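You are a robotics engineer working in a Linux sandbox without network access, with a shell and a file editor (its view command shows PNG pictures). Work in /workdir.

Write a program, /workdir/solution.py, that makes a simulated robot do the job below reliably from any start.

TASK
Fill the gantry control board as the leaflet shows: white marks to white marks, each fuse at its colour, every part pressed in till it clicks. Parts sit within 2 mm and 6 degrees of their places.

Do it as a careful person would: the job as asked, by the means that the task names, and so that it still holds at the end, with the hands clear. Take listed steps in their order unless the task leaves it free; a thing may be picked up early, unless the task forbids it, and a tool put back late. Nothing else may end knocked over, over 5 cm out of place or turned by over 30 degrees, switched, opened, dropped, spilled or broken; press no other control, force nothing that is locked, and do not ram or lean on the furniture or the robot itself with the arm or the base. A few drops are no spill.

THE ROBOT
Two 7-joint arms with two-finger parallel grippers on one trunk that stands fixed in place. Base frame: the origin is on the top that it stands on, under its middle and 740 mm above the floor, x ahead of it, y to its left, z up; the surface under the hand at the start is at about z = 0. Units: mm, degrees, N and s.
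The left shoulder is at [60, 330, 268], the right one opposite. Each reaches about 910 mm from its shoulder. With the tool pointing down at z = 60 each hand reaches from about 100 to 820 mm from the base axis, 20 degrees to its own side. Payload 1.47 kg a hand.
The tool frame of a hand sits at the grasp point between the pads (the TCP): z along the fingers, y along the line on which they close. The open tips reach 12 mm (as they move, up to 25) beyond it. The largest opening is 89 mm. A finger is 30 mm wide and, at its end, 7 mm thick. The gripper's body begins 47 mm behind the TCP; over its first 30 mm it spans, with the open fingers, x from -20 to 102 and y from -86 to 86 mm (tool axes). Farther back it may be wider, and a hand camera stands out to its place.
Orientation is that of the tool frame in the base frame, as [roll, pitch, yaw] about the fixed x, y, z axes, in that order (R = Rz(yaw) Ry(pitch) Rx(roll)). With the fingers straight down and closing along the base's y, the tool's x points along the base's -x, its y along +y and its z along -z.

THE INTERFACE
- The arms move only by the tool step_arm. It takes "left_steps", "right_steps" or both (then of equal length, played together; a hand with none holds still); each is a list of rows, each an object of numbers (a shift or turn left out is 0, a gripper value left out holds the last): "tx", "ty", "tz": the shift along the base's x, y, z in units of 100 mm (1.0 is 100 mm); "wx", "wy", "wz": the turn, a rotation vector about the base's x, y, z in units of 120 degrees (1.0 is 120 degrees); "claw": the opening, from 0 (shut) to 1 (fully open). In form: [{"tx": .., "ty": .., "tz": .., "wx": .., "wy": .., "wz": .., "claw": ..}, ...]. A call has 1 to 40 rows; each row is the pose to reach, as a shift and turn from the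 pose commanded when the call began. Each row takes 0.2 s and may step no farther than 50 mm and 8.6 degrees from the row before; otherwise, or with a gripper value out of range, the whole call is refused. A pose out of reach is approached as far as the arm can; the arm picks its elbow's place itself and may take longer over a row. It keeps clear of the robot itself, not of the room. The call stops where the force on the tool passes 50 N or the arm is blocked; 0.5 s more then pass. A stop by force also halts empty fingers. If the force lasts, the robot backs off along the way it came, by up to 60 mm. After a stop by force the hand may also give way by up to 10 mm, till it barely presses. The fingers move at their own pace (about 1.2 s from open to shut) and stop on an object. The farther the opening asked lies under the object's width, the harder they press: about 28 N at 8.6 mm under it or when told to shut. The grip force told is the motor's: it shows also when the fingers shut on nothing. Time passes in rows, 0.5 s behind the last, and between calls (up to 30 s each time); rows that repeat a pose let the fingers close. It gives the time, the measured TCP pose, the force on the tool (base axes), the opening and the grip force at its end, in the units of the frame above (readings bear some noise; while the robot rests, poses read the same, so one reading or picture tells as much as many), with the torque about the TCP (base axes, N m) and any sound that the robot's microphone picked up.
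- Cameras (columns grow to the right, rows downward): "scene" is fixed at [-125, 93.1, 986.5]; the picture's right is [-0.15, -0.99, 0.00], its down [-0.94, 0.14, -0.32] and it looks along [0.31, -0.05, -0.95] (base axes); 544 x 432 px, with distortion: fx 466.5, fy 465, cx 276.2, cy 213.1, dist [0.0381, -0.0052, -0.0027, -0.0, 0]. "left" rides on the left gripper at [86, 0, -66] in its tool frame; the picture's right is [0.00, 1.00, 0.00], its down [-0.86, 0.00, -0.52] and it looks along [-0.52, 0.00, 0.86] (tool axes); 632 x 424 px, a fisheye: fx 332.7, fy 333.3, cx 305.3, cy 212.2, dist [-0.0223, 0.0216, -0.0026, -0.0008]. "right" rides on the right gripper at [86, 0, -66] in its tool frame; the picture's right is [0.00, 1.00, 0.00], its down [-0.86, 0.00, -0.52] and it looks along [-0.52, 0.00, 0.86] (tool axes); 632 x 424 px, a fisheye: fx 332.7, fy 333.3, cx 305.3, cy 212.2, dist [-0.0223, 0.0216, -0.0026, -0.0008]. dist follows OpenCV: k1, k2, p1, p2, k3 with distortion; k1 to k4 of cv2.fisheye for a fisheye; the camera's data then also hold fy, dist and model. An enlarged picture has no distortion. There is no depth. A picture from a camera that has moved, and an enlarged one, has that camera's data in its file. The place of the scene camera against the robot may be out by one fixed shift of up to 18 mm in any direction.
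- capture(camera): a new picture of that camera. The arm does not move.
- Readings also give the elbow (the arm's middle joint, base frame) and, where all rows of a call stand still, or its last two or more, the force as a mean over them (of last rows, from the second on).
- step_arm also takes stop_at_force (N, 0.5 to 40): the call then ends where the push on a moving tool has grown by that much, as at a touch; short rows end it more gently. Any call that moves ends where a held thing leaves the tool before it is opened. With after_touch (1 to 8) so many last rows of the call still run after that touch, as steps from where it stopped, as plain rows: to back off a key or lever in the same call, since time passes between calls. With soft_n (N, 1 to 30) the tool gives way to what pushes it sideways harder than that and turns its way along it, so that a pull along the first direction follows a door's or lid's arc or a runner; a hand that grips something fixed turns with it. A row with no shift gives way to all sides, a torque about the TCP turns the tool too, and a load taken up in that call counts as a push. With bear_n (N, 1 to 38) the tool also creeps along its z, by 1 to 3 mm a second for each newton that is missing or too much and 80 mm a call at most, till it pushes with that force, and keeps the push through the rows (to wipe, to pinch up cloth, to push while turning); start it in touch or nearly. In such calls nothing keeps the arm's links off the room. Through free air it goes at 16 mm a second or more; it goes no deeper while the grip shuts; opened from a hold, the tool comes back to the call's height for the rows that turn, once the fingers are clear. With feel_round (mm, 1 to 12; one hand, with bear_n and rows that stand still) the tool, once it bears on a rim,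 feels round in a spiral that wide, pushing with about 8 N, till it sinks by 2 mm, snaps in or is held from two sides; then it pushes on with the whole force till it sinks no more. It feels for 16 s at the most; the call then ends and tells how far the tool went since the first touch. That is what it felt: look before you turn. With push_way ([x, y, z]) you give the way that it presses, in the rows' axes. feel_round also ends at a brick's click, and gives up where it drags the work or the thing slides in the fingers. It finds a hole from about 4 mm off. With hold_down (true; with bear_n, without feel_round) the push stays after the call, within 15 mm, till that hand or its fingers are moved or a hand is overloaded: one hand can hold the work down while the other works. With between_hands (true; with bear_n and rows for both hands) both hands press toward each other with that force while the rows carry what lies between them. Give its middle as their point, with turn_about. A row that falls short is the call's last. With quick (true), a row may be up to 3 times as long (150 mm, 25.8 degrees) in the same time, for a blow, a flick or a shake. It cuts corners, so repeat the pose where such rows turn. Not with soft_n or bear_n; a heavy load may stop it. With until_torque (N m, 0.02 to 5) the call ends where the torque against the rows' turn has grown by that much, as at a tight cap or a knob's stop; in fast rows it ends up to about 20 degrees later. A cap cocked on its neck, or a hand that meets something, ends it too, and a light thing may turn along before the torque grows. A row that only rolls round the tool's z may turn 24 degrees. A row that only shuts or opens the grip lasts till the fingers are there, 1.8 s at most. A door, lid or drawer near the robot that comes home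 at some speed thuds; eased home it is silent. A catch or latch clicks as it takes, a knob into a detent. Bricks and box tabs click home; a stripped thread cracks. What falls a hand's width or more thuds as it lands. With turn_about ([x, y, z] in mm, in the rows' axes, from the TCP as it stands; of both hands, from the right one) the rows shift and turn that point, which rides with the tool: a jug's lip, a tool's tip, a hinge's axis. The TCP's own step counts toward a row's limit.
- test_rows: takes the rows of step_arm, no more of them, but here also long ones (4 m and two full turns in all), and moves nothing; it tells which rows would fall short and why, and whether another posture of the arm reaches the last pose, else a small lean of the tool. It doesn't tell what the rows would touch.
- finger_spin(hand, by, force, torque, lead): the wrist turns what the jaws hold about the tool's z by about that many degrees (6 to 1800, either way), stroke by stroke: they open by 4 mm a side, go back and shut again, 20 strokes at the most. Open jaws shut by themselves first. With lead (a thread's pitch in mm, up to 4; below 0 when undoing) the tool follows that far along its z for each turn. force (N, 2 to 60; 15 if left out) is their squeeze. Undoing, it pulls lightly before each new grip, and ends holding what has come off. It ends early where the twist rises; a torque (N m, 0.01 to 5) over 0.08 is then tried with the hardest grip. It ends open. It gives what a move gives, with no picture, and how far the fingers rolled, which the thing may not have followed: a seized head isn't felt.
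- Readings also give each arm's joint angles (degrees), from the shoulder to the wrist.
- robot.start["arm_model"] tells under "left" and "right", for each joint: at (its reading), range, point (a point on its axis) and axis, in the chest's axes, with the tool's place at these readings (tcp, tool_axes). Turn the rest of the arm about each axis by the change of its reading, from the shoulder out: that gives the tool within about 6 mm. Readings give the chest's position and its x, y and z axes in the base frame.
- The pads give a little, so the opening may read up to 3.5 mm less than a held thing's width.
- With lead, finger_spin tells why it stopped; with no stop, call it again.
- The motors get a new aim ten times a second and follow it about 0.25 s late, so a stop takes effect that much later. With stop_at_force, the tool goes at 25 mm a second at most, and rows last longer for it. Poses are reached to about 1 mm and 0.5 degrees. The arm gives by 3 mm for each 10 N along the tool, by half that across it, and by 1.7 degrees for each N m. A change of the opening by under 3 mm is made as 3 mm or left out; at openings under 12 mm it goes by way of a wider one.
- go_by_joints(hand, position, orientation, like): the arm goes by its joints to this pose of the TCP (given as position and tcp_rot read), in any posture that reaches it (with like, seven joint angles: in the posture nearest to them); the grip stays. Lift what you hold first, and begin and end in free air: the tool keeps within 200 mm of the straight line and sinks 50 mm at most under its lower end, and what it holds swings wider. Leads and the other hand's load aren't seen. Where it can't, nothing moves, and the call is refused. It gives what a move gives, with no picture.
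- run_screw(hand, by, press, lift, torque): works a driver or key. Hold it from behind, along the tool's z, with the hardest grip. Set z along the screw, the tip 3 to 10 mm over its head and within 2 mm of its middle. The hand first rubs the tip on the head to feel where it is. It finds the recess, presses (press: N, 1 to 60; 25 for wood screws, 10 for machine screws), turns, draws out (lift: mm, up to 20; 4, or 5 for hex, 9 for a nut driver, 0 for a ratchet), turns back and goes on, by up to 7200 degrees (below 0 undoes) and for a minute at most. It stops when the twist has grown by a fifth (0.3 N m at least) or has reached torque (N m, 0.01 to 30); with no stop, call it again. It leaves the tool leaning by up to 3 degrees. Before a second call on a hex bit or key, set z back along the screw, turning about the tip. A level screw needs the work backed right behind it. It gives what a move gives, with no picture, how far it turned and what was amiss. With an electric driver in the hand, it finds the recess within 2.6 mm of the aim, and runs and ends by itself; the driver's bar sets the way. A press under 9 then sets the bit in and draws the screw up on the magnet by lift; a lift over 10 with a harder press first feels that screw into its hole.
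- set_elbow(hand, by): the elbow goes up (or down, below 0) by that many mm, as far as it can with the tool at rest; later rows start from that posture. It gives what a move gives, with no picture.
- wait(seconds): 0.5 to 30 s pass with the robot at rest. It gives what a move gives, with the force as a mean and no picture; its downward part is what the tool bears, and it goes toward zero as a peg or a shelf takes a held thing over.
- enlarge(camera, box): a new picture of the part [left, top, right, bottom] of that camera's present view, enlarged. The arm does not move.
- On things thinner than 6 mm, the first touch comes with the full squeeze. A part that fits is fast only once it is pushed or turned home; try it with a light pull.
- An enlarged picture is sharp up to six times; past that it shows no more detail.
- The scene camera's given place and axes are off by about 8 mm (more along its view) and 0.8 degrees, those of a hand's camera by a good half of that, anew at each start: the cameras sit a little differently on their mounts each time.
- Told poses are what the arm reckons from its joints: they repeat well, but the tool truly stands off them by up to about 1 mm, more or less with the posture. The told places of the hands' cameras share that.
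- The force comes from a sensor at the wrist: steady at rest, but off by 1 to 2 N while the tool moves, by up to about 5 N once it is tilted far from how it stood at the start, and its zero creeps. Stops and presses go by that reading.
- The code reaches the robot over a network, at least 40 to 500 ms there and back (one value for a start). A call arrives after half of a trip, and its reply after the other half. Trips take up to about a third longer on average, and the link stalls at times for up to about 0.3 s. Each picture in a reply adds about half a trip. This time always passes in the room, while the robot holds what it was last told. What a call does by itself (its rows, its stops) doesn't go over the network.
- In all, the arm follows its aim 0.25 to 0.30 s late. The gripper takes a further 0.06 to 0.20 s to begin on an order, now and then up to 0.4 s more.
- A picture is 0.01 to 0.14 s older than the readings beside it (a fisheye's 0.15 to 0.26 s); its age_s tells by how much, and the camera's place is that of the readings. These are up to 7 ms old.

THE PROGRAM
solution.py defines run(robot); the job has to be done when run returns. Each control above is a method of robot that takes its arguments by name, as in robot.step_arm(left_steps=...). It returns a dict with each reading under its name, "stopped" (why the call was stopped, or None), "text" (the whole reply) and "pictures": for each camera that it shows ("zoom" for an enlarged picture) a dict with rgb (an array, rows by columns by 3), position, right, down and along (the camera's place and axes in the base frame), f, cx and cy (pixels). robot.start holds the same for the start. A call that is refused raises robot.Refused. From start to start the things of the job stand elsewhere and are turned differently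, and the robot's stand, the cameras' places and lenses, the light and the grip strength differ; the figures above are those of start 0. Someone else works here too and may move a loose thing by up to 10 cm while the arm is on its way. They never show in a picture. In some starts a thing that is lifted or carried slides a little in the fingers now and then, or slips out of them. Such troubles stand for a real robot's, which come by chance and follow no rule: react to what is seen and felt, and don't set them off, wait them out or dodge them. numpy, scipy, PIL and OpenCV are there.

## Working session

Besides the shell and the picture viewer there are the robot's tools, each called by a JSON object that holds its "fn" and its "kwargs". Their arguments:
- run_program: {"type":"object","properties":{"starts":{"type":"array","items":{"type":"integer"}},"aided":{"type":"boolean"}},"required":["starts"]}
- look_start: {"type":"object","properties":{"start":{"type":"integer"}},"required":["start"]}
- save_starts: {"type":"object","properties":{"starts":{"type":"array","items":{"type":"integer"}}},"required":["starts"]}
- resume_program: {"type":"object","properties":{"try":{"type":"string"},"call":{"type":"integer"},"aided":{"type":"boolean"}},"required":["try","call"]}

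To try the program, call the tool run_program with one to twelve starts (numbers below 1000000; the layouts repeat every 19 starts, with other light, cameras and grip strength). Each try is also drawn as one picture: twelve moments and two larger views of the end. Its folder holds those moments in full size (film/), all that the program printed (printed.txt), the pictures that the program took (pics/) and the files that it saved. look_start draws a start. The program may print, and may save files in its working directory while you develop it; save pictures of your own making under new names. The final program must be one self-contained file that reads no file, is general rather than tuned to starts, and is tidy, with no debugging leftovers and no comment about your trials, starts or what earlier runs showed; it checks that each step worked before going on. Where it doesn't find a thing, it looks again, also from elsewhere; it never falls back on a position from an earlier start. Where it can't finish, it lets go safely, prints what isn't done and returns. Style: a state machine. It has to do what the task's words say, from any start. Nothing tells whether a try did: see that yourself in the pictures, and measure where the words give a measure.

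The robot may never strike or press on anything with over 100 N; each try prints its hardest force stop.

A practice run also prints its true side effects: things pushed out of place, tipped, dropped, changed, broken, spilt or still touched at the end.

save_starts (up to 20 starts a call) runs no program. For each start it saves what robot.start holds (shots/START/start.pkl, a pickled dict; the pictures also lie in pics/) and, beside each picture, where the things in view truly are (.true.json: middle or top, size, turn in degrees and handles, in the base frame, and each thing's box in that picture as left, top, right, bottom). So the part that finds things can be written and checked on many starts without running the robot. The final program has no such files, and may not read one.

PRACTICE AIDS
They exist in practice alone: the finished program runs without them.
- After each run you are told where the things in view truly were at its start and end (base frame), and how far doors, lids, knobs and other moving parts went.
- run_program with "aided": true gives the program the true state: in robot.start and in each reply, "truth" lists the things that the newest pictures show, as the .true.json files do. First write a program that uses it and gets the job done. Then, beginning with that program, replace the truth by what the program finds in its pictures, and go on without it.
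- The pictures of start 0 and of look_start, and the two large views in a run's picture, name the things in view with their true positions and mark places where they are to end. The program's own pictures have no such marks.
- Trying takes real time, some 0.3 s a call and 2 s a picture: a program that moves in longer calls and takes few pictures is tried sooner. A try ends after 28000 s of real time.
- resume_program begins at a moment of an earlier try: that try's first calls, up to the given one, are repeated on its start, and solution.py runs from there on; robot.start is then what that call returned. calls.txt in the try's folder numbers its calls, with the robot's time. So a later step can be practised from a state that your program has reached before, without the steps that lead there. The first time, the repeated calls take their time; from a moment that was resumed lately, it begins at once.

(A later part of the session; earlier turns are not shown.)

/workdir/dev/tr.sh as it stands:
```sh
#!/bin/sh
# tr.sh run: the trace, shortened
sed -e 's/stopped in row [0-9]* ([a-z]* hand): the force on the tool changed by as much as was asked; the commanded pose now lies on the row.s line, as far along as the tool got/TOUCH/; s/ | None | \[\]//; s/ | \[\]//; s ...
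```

```bash
cd /workdir; dev/tr.sh 039_start1102 | grep -v "{} pos" | grep -v "held#\|goal \|'saf'" | cut -c1-210 | sed -n '/locate DRIVER Z/,$p' | grep -v "\] \(route\|pick\|aim\|release\|approach\|recover\|choose\|verify\) " | sed 's/np.float64//g; s/array//g' | cut -c1-170 | head -230
```

```text
[S48 c245 t=475 real=539] locate DRIVER Z
 inspect [297.51 -109.55 7.19] (([296.81, -109.42, 11.19]), ([-0.97, -0. , -0.23]), 0.67)
 plan [296.81 -109.42 10.87] ('right', 7.6, 'hold1 w20.2 +13 z[0.97 0. 0.23] x[0.23 0. -0.97] tip[-2.49 0. -10.92] A16')
 followed#54 driver worth 0.78 sup 0.86 moved [0.19 0.33 0.21] turned [-0.1 -0.52 0.01]
 meeting hold1 w20.2 +13 z[0.97 0. 0.23] x[0.23 0. -0.97] tip[-3.15 -0.03 -10.83] A15 -> hold1 w12.25 +11 z[0. 0. -1.] x[-1. 0. 0.] tip[1.5 0. 6.8] A132 [('right', ([290.
[S53 c268 t=520 real=589] pass_over DRIVER Z
 followed#56 driver worth 0.76 sup 0.92 moved [0.38 0.41 0.21] turned [0.09 1.39 -0.61]
[S55 c283 t=549 real=615] insert DRIVER Z
 DROP driver [203.44 98.22 109.89]
 TROUBLE injected drop
[S57 c291 t=566 real=625] search DRIVER Z
 stock#58 relay [344, 242, 18] t1 0.77; yellow [466, -212, 3] t90 0.64; relay [148, 31, 17] t0 0.64; capaci [409, -119, 9] t90 0.58; red fu [148, -100, 3] t90 0.57; termi
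[S58 c295 t=571 real=632] locate DRIVER Z
 inspect [159.66 67.98 8.72] (([159.51, 67.53, 9.66]), ([-0. , 0.95, -0.3]), 0.52)
 plan [159.51 67.53 9.31] ('right', 10.2, 'hold0 w23 +6 z[0. -1. 0.1] x[0. 0.1 1.] tip[0. 1.05 -4.13] A33')
 followed#62 driver worth 0.55 sup 0.78 moved [0.08 -0.86 -0.02] turned [0.18 0.08 0.1]
 meeting hold0 w23 +6 z[0. -1. 0.09] x[0. 0.09 1.] tip[0.16 1.53 -4.31] A33 -> hold1 w12.25 +11 z[0.21 0. -0.98] x[0.98 0. 0.21] tip[7.22 0. 12.33] A79 [('right', ([300.8
[S63 c318 t=621 real=695] pass_over DRIVER Z
 followed#64 driver worth 0.61 sup 0.88 moved [-0.18 1.22 -1.16] turned [2.31 0.1 -0.18]
[S65 c332 t=650 real=718] insert DRIVER Z
 TROUBLE the left hand was stopped (left hand): the held thing left the tool; the commanded pose is now the measured one
[S67 c338 t=664 real=728] search DRIVER Z
 stock#66 relay [344, 242, 18] t1 0.77; relay [147, 31, 18] t0 0.76; yellow [466, -212, 3] t90 0.64; red fu [149, -100, 3] t90 0.59; termin [399, -85, 7] t90 0.53; termin
[S68 c342 t=669 real=754] locate DRIVER Z
 inspect [261.87 11.97 20.88] (([264.7 , 11.48, 21.83]), ([0. , 0.95, -0.3]), 0.43)
 plan [264.7 11.48 21.25] ('left', 6.1, 'hold0 w23 +13 z[0. -0.95 0.3] x[0. -0.3 -0.95] tip[0. -3.43 -9.5] A32')
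 followed#70 driver worth 0.40 sup 0.73 moved [-0.56 0.47 0.16] turned [-0.15 0.03 -0.09]
 meeting hold0 w23 +13 z[0. -0.96 0.29] x[-0. -0.29 -0.96] tip[-0.14 -4.16 -9.54] A34 -> hold1 w12.25 +11 z[0. 0. -1.] x[-1. 0. 0.] tip[1.5 0. 6.8] A132 [('left', ([288.2
[S73 c367 t=729 real=820] pass_over DRIVER Z
 TROUBLE the left hand was stopped (left hand): the held thing left the tool; the commanded pose is now the measured one
[S75 c372 t=740 real=829] search DRIVER Z
 stock#72 relay [344, 242, 18] t1 0.77; yellow [466, -212, 3] t90 0.64; relay [146, 30, 17] t0 0.62; red fu [148, -101, 3] t90 0.59; capaci [409, -119, 9] t90 0.58; termi
[S76 c376 t=748 real=851] locate DRIVER Z
 inspect [273.57 -158.35 9.35] (([273.99, -157.53, 9.45]), ([0. , 0.95, -0.3]), 0.47)
 plan [273.99 -157.53 9.28] ('right', 12.7, 'hold0 w23 +13 z[0. -0.95 0.3] x[0. -0.3 -0.95] tip[0. 8.13 5.75] A13')
 followed#76 driver worth 0.51 sup 0.75 moved [0.12 -0.27 0.1] turned [-0.09 -0.02 -0.16]
 meeting hold0 w23 +13 z[0. -0.96 0.29] x[0. -0.29 -0.96] tip[-0.14 8.56 5.62] A11 -> hold0 w13.8 +11 z[0. 0.21 -0.98] x[0. -0.98 -0.21] tip[1.5 -6.29 11.14] A53 [('right
[S81 c399 t=796 real=911] pass_over DRIVER Z
 TROUBLE the right hand was stopped (right hand): the held thing left the tool; the commanded pose is now the measured one
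[S83 c404 t=805 real=918] search DRIVER Z
 stock#78 relay [344, 242, 18] t1 0.77; relay [146, 30, 17] t0 0.62; capaci [409, -119, 9] t90 0.60; driver [212, -136, 11] t1 0.54; blue f [160, -231, 3] t90 0.52; red f
[S84 c408 t=811 real=935] locate DRIVER Z
 inspect [212.37 -136.48 11.4] (([213.06, -136.69, 12.15]), ([-0., -0., 1.]), 0.68)
 plan [213.06 -136.69 11.43] ('left', 0.6, 'hold0 w13.8 +13 z[0. 0. -1.] x[0. -1. -0.] tip[1.5 0. 6.8] A117')
 followed#82 driver worth 0.61 sup 0.81 moved [0.16 0.54 0.08] turned [0.06 0.04 0.15]
[S89 c432 t=863 real=990] insert DRIVER Z
 #441 left {'bear_n': 28, 'push_way': [-0.0, -0.0, -1.0], 'feel_round': 3} pos [301.9, 29.8, 51.9] F [0.1, 0.5, 0.6] w 14.0 g 27.0 | stopped in row 3 (left hand): it sank
 height#86 0.5724795299346415
[S93 c446 t=891 real=1025] locate MOTOR X
 inspect [398.56 -85.62 6.52] (([399.18, -85.57, 6.56]), ([1. , -0. , 0.01]), 0.67)
 plan [399.18 -85.57 6.55] ('right', 11.1, 'hold1 w22 +6 z[-0.98 0. -0.22] x[0.22 0. -0.98] tip[6.67 0. -8.45] A14')
 followed#90 terminal block worth 0.72 sup 0.84 moved [0.35 0.1 0.02] turned [0.05 0.15 -0.05]
 TROUBLE the right fingers shut to 0 mm and not on the terminal block
[S98 c468 t=934 real=1073] locate MOTOR X
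 inspect [574.47 -215.72 11.96] (([574.64, -215.65, 11.99]), ([0.01, 0. , 1.]), 0.67)
 plan [574.64 -215.65 12.] ('right', 1.7, 'hold0 w13 +13 z[0. -0.21 -0.98] x[0. 0.98 -0.21] tip[0. -0.18 7.16] A196')
 followed#94 terminal block worth 0.67 sup 0.86 moved [0.08 0.39 0.08] turned [0.1 0.14 0.01]
[S103 c493 t=980 real=1126] insert MOTOR X
 DROP terminal block [308.73 99.08 85.01]
 TROUBLE injected drop
[S105 c500 t=995 real=1139] search MOTOR X
 stock#96 relay [147, 31, 17] t0 0.73; relay [345, 242, 17] t0 0.65; capaci [409, -119, 9] t90 0.60; blue f [160, -231, 3] t90 0.52; red fu [148, -100, 3] t90 0.52; yello
[S106 c505 t=1005 real=1165] locate MOTOR X
 inspect [445.15 -17.39 6.51] (([444.76, -18.04, 6.73]), ([1., 0., 0.]), 0.67)
 plan [444.76 -18.04 6.54] ('right', 5.0, 'hold1 w22 +13 z[-1. 0. -0.] x[0. 0. -1.] tip[-4.41 0. -9.52] A56')
 followed#100 terminal block worth 0.69 sup 0.82 moved [0.47 0.21 -0.1] turned [0.02 -0.21 0.07]
 meeting hold1 w22 +13 z[-1. 0. 0.] x[-0. 0. -1.] tip[-4.41 0.12 -9.31] A56 -> hold0 w13 +11 z[0. 0. -1.] x[0. 1. 0.] tip[0. 0. 8.66] A176 [('right', ([290.1 , -164.95, 8
[S111 c531 t=1060 real=1222] pass_over MOTOR X
 followed#102 terminal block worth 0.50 sup 0.82 moved [2.22 2.31 0.07] turned [-0.66 -1.91 -0.16]
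[S113 c546 t=1089 real=1257] insert MOTOR X
 #556 left {'bear_n': 28, 'push_way': [-0.0, -0.0, -1.0], 'feel_round': 3} pos [351.0, 127.1, 58.5] F [-0.3, -0.7, 0.2] w 12.9 g 26.9 | stopped in row 3 (left hand): it s
 height#106 0.7045437972479531
[S117 c561 t=1116 real=1290] locate MOTOR Y
 inspect [248.41 -136.17 11.92] (([248.81, -136.52, 12.49]), ([0.01, -0. , 1.]), 0.73)
 plan [248.81 -136.52 12.] ('right', 0.4, 'hold0 w13 +13 z[0. 0. -1.] x[0. 1. 0.] tip[0. 0.01 5.03] A235')
 followed#110 terminal block worth 0.67 sup 0.84 moved [-0.03 -0.04 0.02] turned [-0.08 0.05 0.09]
[S122 c586 t=1166 real=1338] insert MOTOR Y
 #595 right {'bear_n': 28, 'push_way': [-0.0, -0.0, -1.0], 'feel_round': 3} pos [350.1, 77.0, 51.8] F [0.0, 0.4, 0.9] w 12.9 g 27.0 | stopped in row 3 (right hand): it sa
 height#114 0.29665363958454716
[S126 c600 t=1192 real=1367] locate MOTOR Z
 inspect [283.84 53.26 18.93] (([283.51, 52.9 , 19.14]), ([-1., 0., -0.]), 0.51)
 plan [283.51 52.9 18.52] None
[S128 c611 t=1213 real=1393] make_room MOTOR Z
[S129 c611 t=1213 real=1393] nudge MOTOR Z
 nudging [283.51 52.9 18.52] ('left', ([252.01, 48.9 , 44.9]), ([1., 0., 0.]), ([0., 0., -1.]), ([100.2, 0. , 0.]), 0.0)
 inspect [291. 53.1 18.52] (([287.02, 53.75, 19.07]), ([-1., -0., -0.]), 0.51)
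 plan [287.02 53.75 18.55] None
[S131 c629 t=1254 real=1435] make_room MOTOR Z
[S132 c629 t=1254 real=1435] nudge MOTOR Z
 nudging [287.02 53.75 18.55] ('left', ([256.27, 95.62, 41.45]), ([1., 0., 0.]), ([0. , 0.31, -0.95]), ([100.2, 0. , 0.]), 89.0)
 inspect [289.55 53.02 18.55] (([287.09, 53.77, 19.24]), ([-1., -0., 0.]), 0.45)
 plan [287.09 53.77 18.52] None
[S134 c646 t=1289 real=1480] make_room MOTOR Z
[S135 c646 t=1289 real=1480] nudge MOTOR Z
 nudging [287.09 53.77 18.52] ('left', ([256.34, 95.64, 41.45]), ([1., 0., 0.]), ([0. , 0.31, -0.95]), ([100.2, 0. , 0.]), 89.0)
 inspect [289.15 53.32 18.52] (([286.48, 53.98, 19.12]), ([-1., -0., 0.]), 0.49)
 plan [286.48 53.98 18.51] None
[S137 c663 t=1324 real=1523] make_room MOTOR Z
[S138 c663 t=1324 real=1523] nudge MOTOR Z
 nudging [286.48 53.98 18.51] ('left', ([255.73, 95.86, 41.45]), ([1., 0., 0.]), ([0. , 0.31, -0.95]), ([100.2, 0. , 0.]), 89.0)
 inspect [288.75 53.12 18.51] (([287.07, 53.97, 18.93]), ([-1., -0., 0.]), 0.46)
 plan [287.07 53.97 18.53] None
[S140 c680 t=1360 real=1559] make_room MOTOR Z
[S141 c680 t=1360 real=1559] nudge MOTOR Z
 nudging [287.07 53.97 18.53] ('left', ([256.32, 95.84, 41.45]), ([1., 0., 0.]), ([0. , 0.31, -0.95]), ([100.2, 0. , 0.]), 89.0)
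 inspect [288.55 54.12 18.53] (([286.99, 53.85, 19.29]), ([-1., -0., 0.]), 0.46)
 plan [286.99 53.85 18.51] None
[S143 c697 t=1394 real=1603] make_room MOTOR Z
[S144 c697 t=1394 real=1603] nudge MOTOR Z
 nudging [286.99 53.85 18.51] ('left', ([256.24, 95.73, 41.45]), ([1., 0., 0.]), ([0. , 0.31, -0.95]), ([100.2, 0. , 0.]), 89.0)
 inspect [288.85 53.22 18.51] (([287.16, 53.61, 19.6]), ([-1., -0., -0.]), 0.45)
 plan [287.16 53.61 18.52] None
[S146 c714 t=1429 real=1647] make_room MOTOR Z
[S147 c714 t=1429 real=1647] nudge MOTOR Z
 nudging [287.16 53.61 18.52] ('left', ([256.41, 95.49, 41.45]), ([1., 0., 0.]), ([0. , 0.31, -0.95]), ([100.2, 0. , 0.]), 89.0)
 inspect [289.25 53.22 18.52] (([286.79, 53.89, 19.15]), ([-1., -0., 0.]), 0.46)
 plan [286.79 53.89 18.53] None
[S149 c731 t=1464 real=1680] make_room MOTOR Z
[S150 c731 t=1464 real=1680] nudge MOTOR Z
[S151 c731 t=1464 real=1680] give_up MOTOR Z
[S153 c731 t=1464 real=1680] locate 2200 uF
 inspect [409.15 -118.71 8.96] (([409.37, -118.54, 8.9]), ([1. , -0.01, -0.]), 0.59)
 plan [409.37 -118.54 9.03] ('left', 5.0, 'hold1 w18 +13 z[-1. 0.01 0.] x[0. -0. 1.] tip[-7.04 0.08 -1.99] A78')
 followed#142 capacitor worth 0.73 sup 0.92 moved [0.07 0.68 -0.16] turned [0.04 -0.13 -0.09]
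 meeting hold1 w18 +13 z[-1. 0.01 -0.] x[-0. 0.01 1.] tip[-7.02 -0.03 -1.88] A78 -> hold1 w18 +11 z[0. 0. -1.] x[-0. -1. 0.] tip[0. 0. 15.87] A93 [('left', ([290.25, -76.
[S158 c757 t=1531 real=1752] pass_over 2200 uF
 followed#144 capacitor worth 0.36 sup 0.88 moved [-0.12 -0.46 -0.5] turned [-1.38 0.02 -1.07]
[S160 c771 t=1557 real=1781] insert 2200 uF
 #781 right {'bear_n': 28, 'push_way': [-0.0, -0.0, -1.0], 'feel_round': 3} pos [327.3, -13.6, 58.4] F [0.3, -0.3, -0.5] w 17.7 g 26.7 | stopped in row 3 (right hand): it
 height#148 -0.25204474083446726
[S164 c786 t=1586 real=1813] locate 20 A
 inspect [466.06 -212.1 2.62] (([466.29, -211.74, 2.78]), ([-0., 1., -0.]), 0.7)
 plan [466.29 -211.74 2.73] ('right', 6.6, 'hold0 w19 +13 z[0. -1. 0.] x[0. -0. -1.] tip[0. -2.2 -11.] A18')
 followed#152 yellow fuse worth 0.73 sup 0.87 moved [0.16 -0.19 0.02] turned [0.1 -0.1 -0.05]
 meeting hold0 w19 +13 z[0. -1. 0.01] x[0. -0.01 -1.] tip[0.12 -3.42 -12.05] A16 -> hold1 w5.4 +11 z[0. 0. -1.] x[-1. 0. 0.] tip[0. 0. 6.21] A122 [('right', ([289.93, -16
[S169 c811 t=1634 real=1861] pass_over 20 A
 followed#154 yellow fuse worth 0.66 sup 0.98 moved [0.02 0.61 -0.47] turned [0.18 1.25 1.16]
[S171 c826 t=1661 real=1889] insert 20 A
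 DROP yellow fuse [310.53 107.93 100.99]
 TROUBLE injected drop
[S173 c833 t=1678 real=1903] search 20 A
 stock#156 relay [148, 31, 17] t0 0.79; relay [345, 241, 17] t0 0.65; blue f [160, -231, 3] t90 0.52; red fu [148, -100, 3] t90 0.52; yellow [276, 119, 15] t75 0.35; term
[S174 c837 t=1684 real=1913] locate 20 A
 inspect [275.99 119.32 15.05] (([275.79, 119.24, 15.62]), ([-0., 1., -0.]), 0.54)
 plan [275.79 119.24 14.75] None
[S176 c846 t=1702 real=1931] make_room 20 A
 plan [287.23 52.87 17.95] None
[S177 c846 t=1702 real=1932] nudge 20 A
 nudging [275.79 119.24 14.75] ('left', ([275.79, 90.74, 37.87]), ([0., -1., 0.]), ([0., 0., -1.]), ([0. , 49.2, 0.]), 0.0)
 inspect [276.2 167.4 14.75] (([276.39, 167.15, 13.68]), ([-0., 0., -1.]), 0.56)
 plan [276.39 167.15 14.45] ('left', 4.9, 'hold1 w5.4 +13 z[0. 0. 1.] x[-1. 0. 0.] tip[-0.01 0. 4.33] A81')
 followed#163 yellow fuse worth 0.59 sup 0.91 moved [0.17 -0.32 -0.06] turned [-0.09 0.29 0.21]
 meeting hold1 w5.4 +13 z[0. -0. 1.] x[-1. -0. 0.] tip[0.1 0.22 4.54] A81 -> hold1 w5.4 +11 z[0. 0. -1.] x[-1. 0. 0.] tip[0. 0. 8.28] A81 [('left', ([290.19, -67.46, 150.
[S182 c877 t=1777 real=1987] pass_over 20 A
 followed#165 yellow fuse worth 0.59 sup 0.91 moved [-0.03 -0.37 0.47] turned [-0.34 0.27 -0.12]
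[S184 c893 t=1806 real=2011] insert 20 A
 REFUSED go_by_joints right it found no way there; n from [289.7 -120.9 150.2] [-16. 8. 6. 163. 80. 91. 144.] to [361.18 -156.23 356.3] [30. -25. 0. 120. 0. 85. -122.]
 REFUSED go_by_joints right it found no way there; n from [289.7 -120.9 150.2] [-16. 8. 6. 163. 80. 91. 144.] to [275.64 -133.92 192.91] [7. -9. 3. 142. 40. 88. 11.]
 #905 right {'bear_n': 28, 'push_way': [-0.0, -0.0, -1.0], 'feel_round': 3} pos [246.8, -34.1, 51.4] F [-0.7, -1.2, 1.4] w 5.3 g 26.1 | stopped in row 3 (right hand): it 
 height#169 0.23845825636407403
[S188 c910 t=1842 real=2044] locate 15 A
 inspect [160.27 -231.35 2.65] (([161.11, -231.11, 2.49]), ([-0., 1., 0.]), 0.72)
 plan [161.11 -231.11 2.7] ('left', 10.3, 'hold0 w19 +13 z[0. -0.98 -0.21] x[0. -0.21 0.98] tip[0. 0.99 -11.18] A16')
 followed#173 blue fuse worth 0.63 sup 0.91 moved [0.14 0.17 0.02] turned [-0.23 -0.14 0.05]
 test: left hand would fall short: row 4, 5 (row 4: the arm would meet the other arm; short by 6.0 mm and 0.0 degrees; no clear posture reaches the last pose from here; i
 meeting hold0 w19 +13 z[-0. -0.98 -0.22] x[0. -0.22 0.98] tip[0.12 0.89 -11.02] A17 -> hold0 w19 +11 z[0. 0.21 -0.98] x[0. -0.98 -0.21] tip[0. -0.11 7.] A32 [('left', ([
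[S193 c939 t=1898 real=2092] pass_over 15 A
 REFUSED go_by_joints left it found no way there; n from [166.1 -230.9 92.] [73. 30. 3. 100. 13. 54. 71.] to [290.15 -74.07 90.62] [57. 5. 0. 144. 108. 24. -134.]
 followed#175 blue fuse worth 0.57 sup 0.89 moved [-0.29 -0.25 0.53] turned [2.34 -0.62 -0.11]
[S195 c957 t=1934 real=2124] insert 15 A
 #967 right {'bear_n': 28, 'push_way': [-0.0, -0.0, -1.0], 'feel_round': 3} pos [245.1, 2.2, 46.0] F [-0.2, -0.5, 0.3] w 18.9 g 27.3 | stopped in row 3 (right hand): it s
 height#179 0.36348396538483163
[S199 c972 t=1962 real=2150] locate 10 A
 inspect [148.27 -100.42 2.66] (([149.03, -100.3 , 3.]), ([0., 1., -0.]), 0.7)
 plan [149.03 -100.3 2.73] ('left', 6.7, 'hold0 w19 +13 z[0. -1. 0.] x[0. -0. -1.] tip[0. -2.2 -11.] A18')
 followed#183 red fuse worth 0.60 sup 0.87 moved [0.04 0.45 -0.05] turned [-0.17 0.24 0.03]
 meeting hold0 w19 +13 z[-0. -1. -0.] x[-0. 0. -1.] tip[-0.14 -2.03 -10.96] A17 -> hold1 w5.4 +11 z[0. 0. -1.] x[-1. 0. 0.] tip[0. 0. 7.34] A101 [('left', ([289.87, -73.5
[S204 c999 t=2011 real=2191] pass_over 10 A
 followed#185 red fuse worth 0.58 sup 0.99 moved [-0.06 -0.16 -0.05] turned [-0.29 -0.55 0.09]
[S206 c1014 t=2041 real=2219] insert 10 A
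 DROP red fuse [317.02 -69.8 99.17]
 TROUBLE injected drop
[S208 c1021 t=2060 real=2233] search 10 A
 stock#187 relay [148, 31, 17] t0 0.79; relay [345, 241, 17] t0 0.65; red fu [341, -104, 3] t90 0.61 || doubtful termin [286, 54, 19] t90 0.16; termin [348, 26, 32] t175 
[S209 c1025 t=2067 real=2244] locate 10 A
 inspect [340.57 -103.59 2.64] (([341.04, -103.88, 2.78]), ([0., 1., -0.]), 0.66)
 plan [341.04 -103.88 2.75] ('right', 19.1, 'hold2 w19.85 +6 z[-0.59 -0.81 0.] x[0.81 -0.59 0.] tip[-8.97 8.07 3.] A11')
 followed#191 red fuse worth 0.41 sup 0.71 moved [-0.33 0.39 0.11] turned [0.09 -0.21 -0.03]
 TROUBLE the right fingers shut to 14 mm and not on the red fuse
[S214 c1047 t=2114 real=2277] locate 10 A
 inspect [340.71 -103.5 2.87] (([343.18, -102.2 , 2.96]), ([0., 1., -0.]), 0.66)
 plan [343.18 -102.2 2.72] ('left', 16.1, 'hold0 w19 +6 z[0. -0.81 -0.59] x[0. 0.59 -0.81] tip[0. 6.59 -3.54] A24')
 followed#195 red fuse worth 0.70 sup 0.90 moved [0.33 0.22 0.01] turned [0.02 -0.14 0.01]
[S219 c1072 t=2158 real=2313] lay_down 10 A
[S220 c1078 t=2170 real=2322] locate 10 A
 inspect [390.42 316.7 3.19] (([390.79, 316.45, 2.53]), ([0. , 1. , 0.01]), 0.69)
 plan [390.79 316.45 2.72] ('left', 6.7, 'hold0 w19 +13 z[0. -1. -0.01] x[0. 0.01 -1.] tip[0. -2.07 -11.01] A18')
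 followed#200 red fuse worth 0.73 sup 0.88 moved [-0.25 0.1 -0.07] turned [0.02 0.01 -0.03]
 meeting hold0 w19 +13 z[0. -1. -0.01] x[0. 0.01 -1.] tip[0.06 -2.52 -11.11] A20 -> hold1 w5.4 +11 z[0. 0. -1.] x[-1. 0. 0.] tip[0. 0. 7.34] A101 [('left', ([290.02, -73.
[S225 c1103 t=2216 real=2360] pass_over 10 A
 followed#202 red fuse worth 0.59 sup 0.99 moved [-0.22 0.78 0.09] turned [-0.14 0.52 -1.26]
[S227 c1118 t=2243 real=2386] insert 10 A
 #1128 right {'bear_n': 28, 'push_way': [-0.0, -0.0, -1.0], 'feel_round': 3} pos [244.8, 26.3, 51.8] F [-0.1, -0.8, 1.7] w 5.3 g 25.4 | stopped in row 3 (right hand): it 
 height#206 0.2703753105642348
[S231 c1133 t=2273 real=2415] locate RELAY A
 plan [147.74 31.05 17.57] ('left', 0.1, 'hold1 w27 +13 z[-0.01 0. -1.] x[-1. 0. 0.01] tip[-0.01 0. 10.08] A394')
 followed#207 relay worth 0.78 sup 0.96 moved [-0.67 0.16 -0.01] turned [-0.06 0.31 0.15]
[S236 c1147 t=2297 real=2434] insert RELAY A
 DROP relay [298.96 35.2 103.4]
 TROUBLE injected drop
[S238 c1153 t=2312 real=2445] search RELAY A
 stock#209 relay [345, 241, 17] t0 0.65; relay [168, 74, 10] t89 0.35; termin [287, 54, 18] t94 0.33 || doubtful termin [244, 151, 22] t132 0.08
[S239 c1157 t=2318 real=2463] locate RELAY A
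 inspect [344.88 241.27 17.48] (([344.09, 241.54, 17.56]), ([0., 0., 1.]), 0.76)
 plan [344.09 241.54 17.53] ('left', 0.1, 'hold1 w27 +13 z[-0. 0. -1.] x[-1. 0. 0.] tip[-0.01 0. 10.03] A394')
 followed#213 relay worth 0.82 sup 0.97 moved [0.38 -0.57 0.03] turned [-0.03 0.22 0.14]
[S244 c1180 t=2374 real=2507] insert RELAY A
 #1189 left {'bear_n': 28, 'push_way': [-0.0, -0.0, -1.0], 'feel_round': 3} pos [247.7, 127.9, 59.6] F [-0.6, 0.0, 0.8] w 26.9 g 27.1 | stopped in row 3 (left hand): it s
 height#217 0.6127042438844974
[S248 c1194 t=2400 real=2536] locate RELAY B
 inspect [286.84 54.23 18.03] (([286.88, 53.97, 19.42]), ([-1. , -0. , -0.01]), 0.48)
 plan [286.88 53.97 18.59] None
[S250 c1204 t=2417 real=2553] make_room RELAY B
[S251 c1204 t=2417 real=2553] nudge RELAY B
 nudging [286.88 53.97 18.59] ('left', ([256.13, 49.97, 45.]), ([1., 0., 0.]), ([0., 0., -1.]), ([100.2, 0. , 0.]), 0.0)
 inspect [288.95 54.4 18.59] (([286.55, 53.43, 19.2]), ([-1., -0., -0.]), 0.46)
 plan [286.55 53.43 18.53] None
[S253 c1221 t=2458 real=2594] make_room RELAY B
[S254 c1221 t=2458 real=2594] nudge RELAY B
 nudging [286.55 53.43 18.53] ('left', ([256.55, 49.43, 44.93]), ([1., 0., 0.]), ([0., 0., -1.]), ([100.2, 0. , 0.]), 0.0)
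```

```bash
cd /workdir; ls; wc -l src/*.py; diff -r src /tmp/src_039 && echo same; cat dev/build.sh dev/go.sh dev/x.sh dev/tr.sh dev/sum.sh
```

```text
__pycache__
dev
pics
runs
shots
solution.py
src
start0
viz
   107 src/a_geometry.py
   179 src/b_shape.py
   204 src/c_kit.py
   158 src/d_vision.py
   123 src/e_body.py
   159 src/f_rig.py
   300 src/g_bench.py
   505 src/h_finding.py
   157 src/i_scout.py
   303 src/j_grasp.py
   268 src/k_hands.py
   257 src/l_job.py
  2720 total
same
#!/bin/sh
# build.sh [extra.py]: concatenates the sources (and an optional experiment) into solution.py
cd /workdir && cat src/*.py $1 > solution.py && python -m py_compile solution.py && wc -l solution.py
#!/bin/sh
# go.sh "args of traced": builds solution.py with the tracing wrapper
cd /workdir; (cat dev/spy.py; echo "def run(robot): traced(robot, $1)") > /tmp/x.py; dev/build.sh /tmp/x.py
#!/bin/sh
cd /workdir; cat dev/spy.py dev/$1.py > /tmp/x.py; dev/build.sh /tmp/x.py
#!/bin/sh
# tr.sh run: the trace, shortened
sed -e 's/stopped in row [0-9]* ([a-z]* hand): the force on the tool changed by as much as was asked; the commanded pose now lies on the row.s line, as far along as the tool got/TOUCH/; s/ | None | \[\]//; s/ | \[\]//; s/step_arm //; s/np.float64//g; s/array//g; s/stop_at_force/saf/; s/  */ /g; s/\[ /[/g; s/ \]/]/g' /workdir/runs/$1*/trace.txt
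#!/bin/sh
# sum.sh run-prefix: sounds, troubles and detours of each try
for r in /workdir/runs/$1*; do t=$r/trace.txt
echo "== $(basename $r) snaps $(grep -c snap $t) thud $(grep -c thud $t) pop $(grep -c '| pop\|, pop' $t) refused $(grep -c REFUSED $t) lay $(grep -c '] lay_down' $t) pass $(grep -c '] pass_over' $t) press $(grep -c '] press' $t) search $(grep -c '] search' $t) survey $(grep -c '] survey' $t) review $(grep -c '] review' $t) bears $(grep -c bear_n $t)"
grep "TROUBLE\|BUG" $t | cut -c1-200
sed -n '/] review/,$p' $t | grep height | awk '{printf "%s ", ($2=="None"?"None":sprintf("%.1f",$2))} END {print ""}'
done
```

```bash
cd /workdir; cat src/l_job.py
```

```text
# --------------------------------------------------------------- the job

@dataclass
class Effort:
    """What has been spent on the present step."""
    states: int = 0
    troubles: int = 0
    mishaps: int = 0
    misses: int = 0
    tours: int = 0
    nudges: int = 0
    presses: int = 0


class Job:
    """The state machine: each state is a method that gives the next state."""

    MOST = Effort(states=120, troubles=14, mishaps=3, misses=4, tours=3, nudges=7, presses=2)
    MOST_REVIEWS_WITHOUT_GAIN = 3
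    # How high a seated part may seem to stand, without and with a click.
    HOME = (2.0, 3.0)

    def __init__(self, robot):
        self.rig, self.bench = Rig(robot), Bench()
        self.mover = Mover(self.rig, self.bench)
        self.scout, self.planner = Scout(self.mover), Planner(self.mover)
        self.hands = Hands(self.mover, self.scout, self.planner)
        self.socket = self.part = self.move = self.taking = self.last_seen = None
        self.agenda, self.done, self.done_at_reviews = list(SOCKETS), [], []
        self.spent, self.clicked = Effort(), False

    def run(self):
        state = self.begin
        while state:
            self.spent.states += 1
            if self.spent.states == self.MOST.states:
                state = self.give_up
            elif self.spent.states == self.MOST.states + 10:
                state = self.finish
            try:
                state = state()
            except (Trouble, ArithmeticError, LookupError, ValueError, cv2.error) as trouble:
                print(f'{self.socket.name if self.socket else "Survey"}: {trouble}.')
                self.spent.troubles += 1
                state = self.give_up if self.spent.troubles == self.MOST.troubles else self.recover

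    def begin(self):
        for hand in HANDS:
            works(self.rig.glide, hand, moved(self.rig.tool(hand), max(0, 320 - self.rig.tool(hand)[2, 3]) * Z))
        return self.survey

    def survey(self):
        if self.spent.tours == self.MOST.tours:
            return self.give_up
        self.spent.tours, self.spent.misses = self.spent.tours + 1, 0
        self.scout.survey()
        return self.locate if self.socket else self.choose

    def choose(self):
        """Turn to the leaflet's next step."""
        self.socket = self.part = self.move = None
        self.spent, self.clicked = Effort(), False
        self.planner.barred.clear()
        if (self.rig.pops or not self.agenda) and self.done_at_reviews.count(len(self.done)) < self.MOST_REVIEWS_WITHOUT_GAIN:
            return self.review
        if not self.agenda:
            return self.finish
        self.socket = self.agenda.pop(0)
        return self.verify if self.socket in self.bench.seated else self.locate

    def review(self):
        """Look over the seated parts again, at the end or when one was heard to come out.
        Those that may have come loose are taken up anew, and so are the steps that failed."""
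        pops, self.rig.pops = self.rig.pops, []
        self.done_at_reviews.append(len(self.done))
        self.done = [socket for socket in self.done
                     if all(norm((self.bench.seated[socket].middle - pop)[:2]) > 70 for pop in pops)
                     and any(height < self.HOME[True] for height in self.hands.heights(socket))]
        self.agenda = [socket for socket in SOCKETS if socket not in self.done]
        return self.choose if self.agenda else self.finish

    def locate(self):
        """Choose the loose part to take next, and measure it closely unless it plainly stands upright. What lies
        close to the socket goes first, as it could not be got at later; what was lost is looked for till it is found."""
        kind, self.move = self.socket.kind, None
        loose, doubtful = ([part for part in parts if part.kind is kind] for parts in (self.bench.loose, self.bench.doubtful))
        lost = self.spent.mishaps and not self.spent.tours and kind in self.bench.missing(loose)
        parts = (self.spent.mishaps < self.MOST.mishaps and self.bench.crowding(self.socket)
                 or not lost and loose or doubtful)
        if not parts or self.spent.misses >= self.MOST.misses:
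            return self.survey
        self.part = max(parts, key=lambda part: (part.kind is not kind, part.worth))
        self.part = self.scout.confirmed(self.part, self.spent.mishaps > 0)
        self.spent.misses = 0 if self.part else self.spent.misses + 1
        return self.approach if self.part else self.locate

    def search(self):
        self.spent.mishaps += 1
        self.scout.search_near(self.last_seen)
        return self.locate

    def approach(self):
        self.move = self.planner.picking(self.part, self.socket if self.part.kind is self.socket.kind else None)
        if not self.move:
            return self.make_room
        if works(self.hands.hover, self.move):
            return self.aim
        self.planner.bar(self.move, 25.0)
        return self.approach

    def make_room(self):
        """The fingers cannot get round the part, so a loose neighbour is moved first if one can be."""
        distances = {other: norm(other.middle - self.part.middle) for other in self.bench.loose if other is not self.part}
        for other in sorted(distances, key=distances.get):
            if distances[other] < 70 and self.planner.picking(other, None):
                self.planner.barred.clear()
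                self.part = self.scout.confirmed(other, True)
                return self.approach if self.part else self.locate
        return self.nudge

    def nudge(self):
        """Push the part toward a place with more room."""
        if self.spent.nudges == self.MOST.nudges:
            return self.give_up
        self.spent.nudges += 1
        push, self.move = self.planner.nudging(self.part) or (None, None)
        self.planner.barred.clear()
        if not push:
            raise Trouble(f'the fingers have no room round the {self.part.kind.name}')
        self.hands.nudge(self.part, push, self.move)
        self.part, self.move = self.scout.confirmed(self.part, True), None
        return self.approach if self.part else self.locate

    def aim(self):
        """Measure the part once more from the fingers' place over it."""
        part = self.part
        seen = self.hands.sight_loose(self.move.hand, part)
        if seen:
            distance, angle = gap(part.pose, seen.pose)
            part.pose = seen.pose
            if distance < 2.5 and angle < 12:
                return self.pick
            self.spent.misses += 1
            if self.spent.misses < self.MOST.misses:
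                return self.approach
        self.planner.bar(self.move)
        part.worth, self.last_seen, self.spent.misses = 0.1, part.middle, 0
        return self.search

    def pick(self):
        self.hands.pick(self.part, self.move)
        return self.route

    def route(self):
        """See how the part sits in the fingers, and choose its way from there."""
        hands, obstacles, self.move = self.hands, self.bench.obstacles(), None
        shows = hands.sight_held()
        self.spent.mishaps += not shows
        if not shows or hands.kind is not self.socket.kind:
            return self.lay_down
        self.move = self.planner.seating(hands.hand, hands.grasp, self.socket, obstacles)
        if self.move:
            return self.insert
        for taken in self.planner.takings(hands.hand, hands.grasp, self.socket, obstacles)[:2]:
            self.move, self.taking = self.planner.meeting(hands.hand, hands.grasp, taken) or (None, None)
            if self.move:
                return self.pass_over
        return self.lay_down

    def pass_over(self):
        self.hands.pass_over(self.move, self.taking)
        return self.route

    def lay_down(self):
        hands = self.hands
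        self.move = self.planner.setting_down(hands.hand, hands.kind, hands.grasp)
        if not self.move:
            raise Trouble('there is no free spot on the table')
        self.part = hands.lay_down(self.move)
        return self.locate if self.spent.states < self.MOST.states else self.give_up

    def insert(self):
        self.clicked = self.hands.insert(self.socket, self.move)
        return self.release

    def release(self):
        """Leave the part in its socket."""
        self.bench.seated[self.socket] = Part(self.socket.kind, self.bench.board @ self.socket.seat)
        self.part = self.move = None
        self.spent.presses = 0
        self.hands.let_go(7)
        return self.verify

    def verify(self):
        """A part is home when it has clicked, or been pressed once more, and shows at
        the height of its seat. One that will not go home is taken for a loose one."""
        height = next(self.hands.heights(self.socket), None)
        if height is not None and height < self.HOME[self.clicked] and (self.clicked or self.spent.presses):
            self.done.append(self.socket)
            return self.choose
        if height is not None and self.spent.presses < self.MOST.presses:
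            return self.press
        self.last_seen, self.clicked = self.bench.seated.pop(self.socket).middle, False
        return self.search

    def press(self):
        self.spent.presses += 1
        self.move = self.planner.pressing(self.socket)
        if self.move:
            self.clicked |= self.hands.press_home(self.move)
        return self.verify

    def recover(self):
        """Go on from what the hands now hold."""
        hands, move, self.move = self.hands, self.move, None
        if not self.socket:
            return self.begin
        if hands.grasp and self.rig.grip(hands.hand, 0) < 1.0:
            self.last_seen = hands.held().middle
            if norm(hands.held().pose[:3, 3] - apply(self.bench.board, self.socket.seat[:3, 3])) < 20:
                return self.release
            hands.let_go(20)
            return self.search
        for hand in HANDS:
            if self.rig.tool(hand)[2, 3] < 70:
                works(hands.rise, hand, 40)
        self.spent.mishaps += 1
        if move:
            self.planner.bar(move)
        if hands.grasp:
            return self.route if self.spent.mishaps % self.MOST.mishaps and hands.grips(hands.hand, hands.grasp.hold) else self.lay_down
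        if self.part:
            self.part.worth = 0.0
        return self.verify if self.socket in self.bench.seated else self.locate

    def give_up(self):
        self.spent.states = max(self.spent.states, self.MOST.states)
        if self.hands.grasp:
            return self.lay_down
        return self.choose if self.socket else self.finish

    def finish(self):
        """Leave the hands empty and clear of the work, and tell what is not done."""
        steps = [self.hands.lower_and_let_go] if self.hands.grasp else []
        for step in steps + [partial(self.mover.park, hand) for hand in HANDS]:
            try:
                step()
            except Trouble as trouble:
                print(f'Finish: {trouble}.')
        missing = [socket.name for socket in SOCKETS if socket not in self.done]
        print('Not done: ' + ', '.join(missing) if missing else 'All parts are seated.')


def run(robot):
    Job(robot).run()
```

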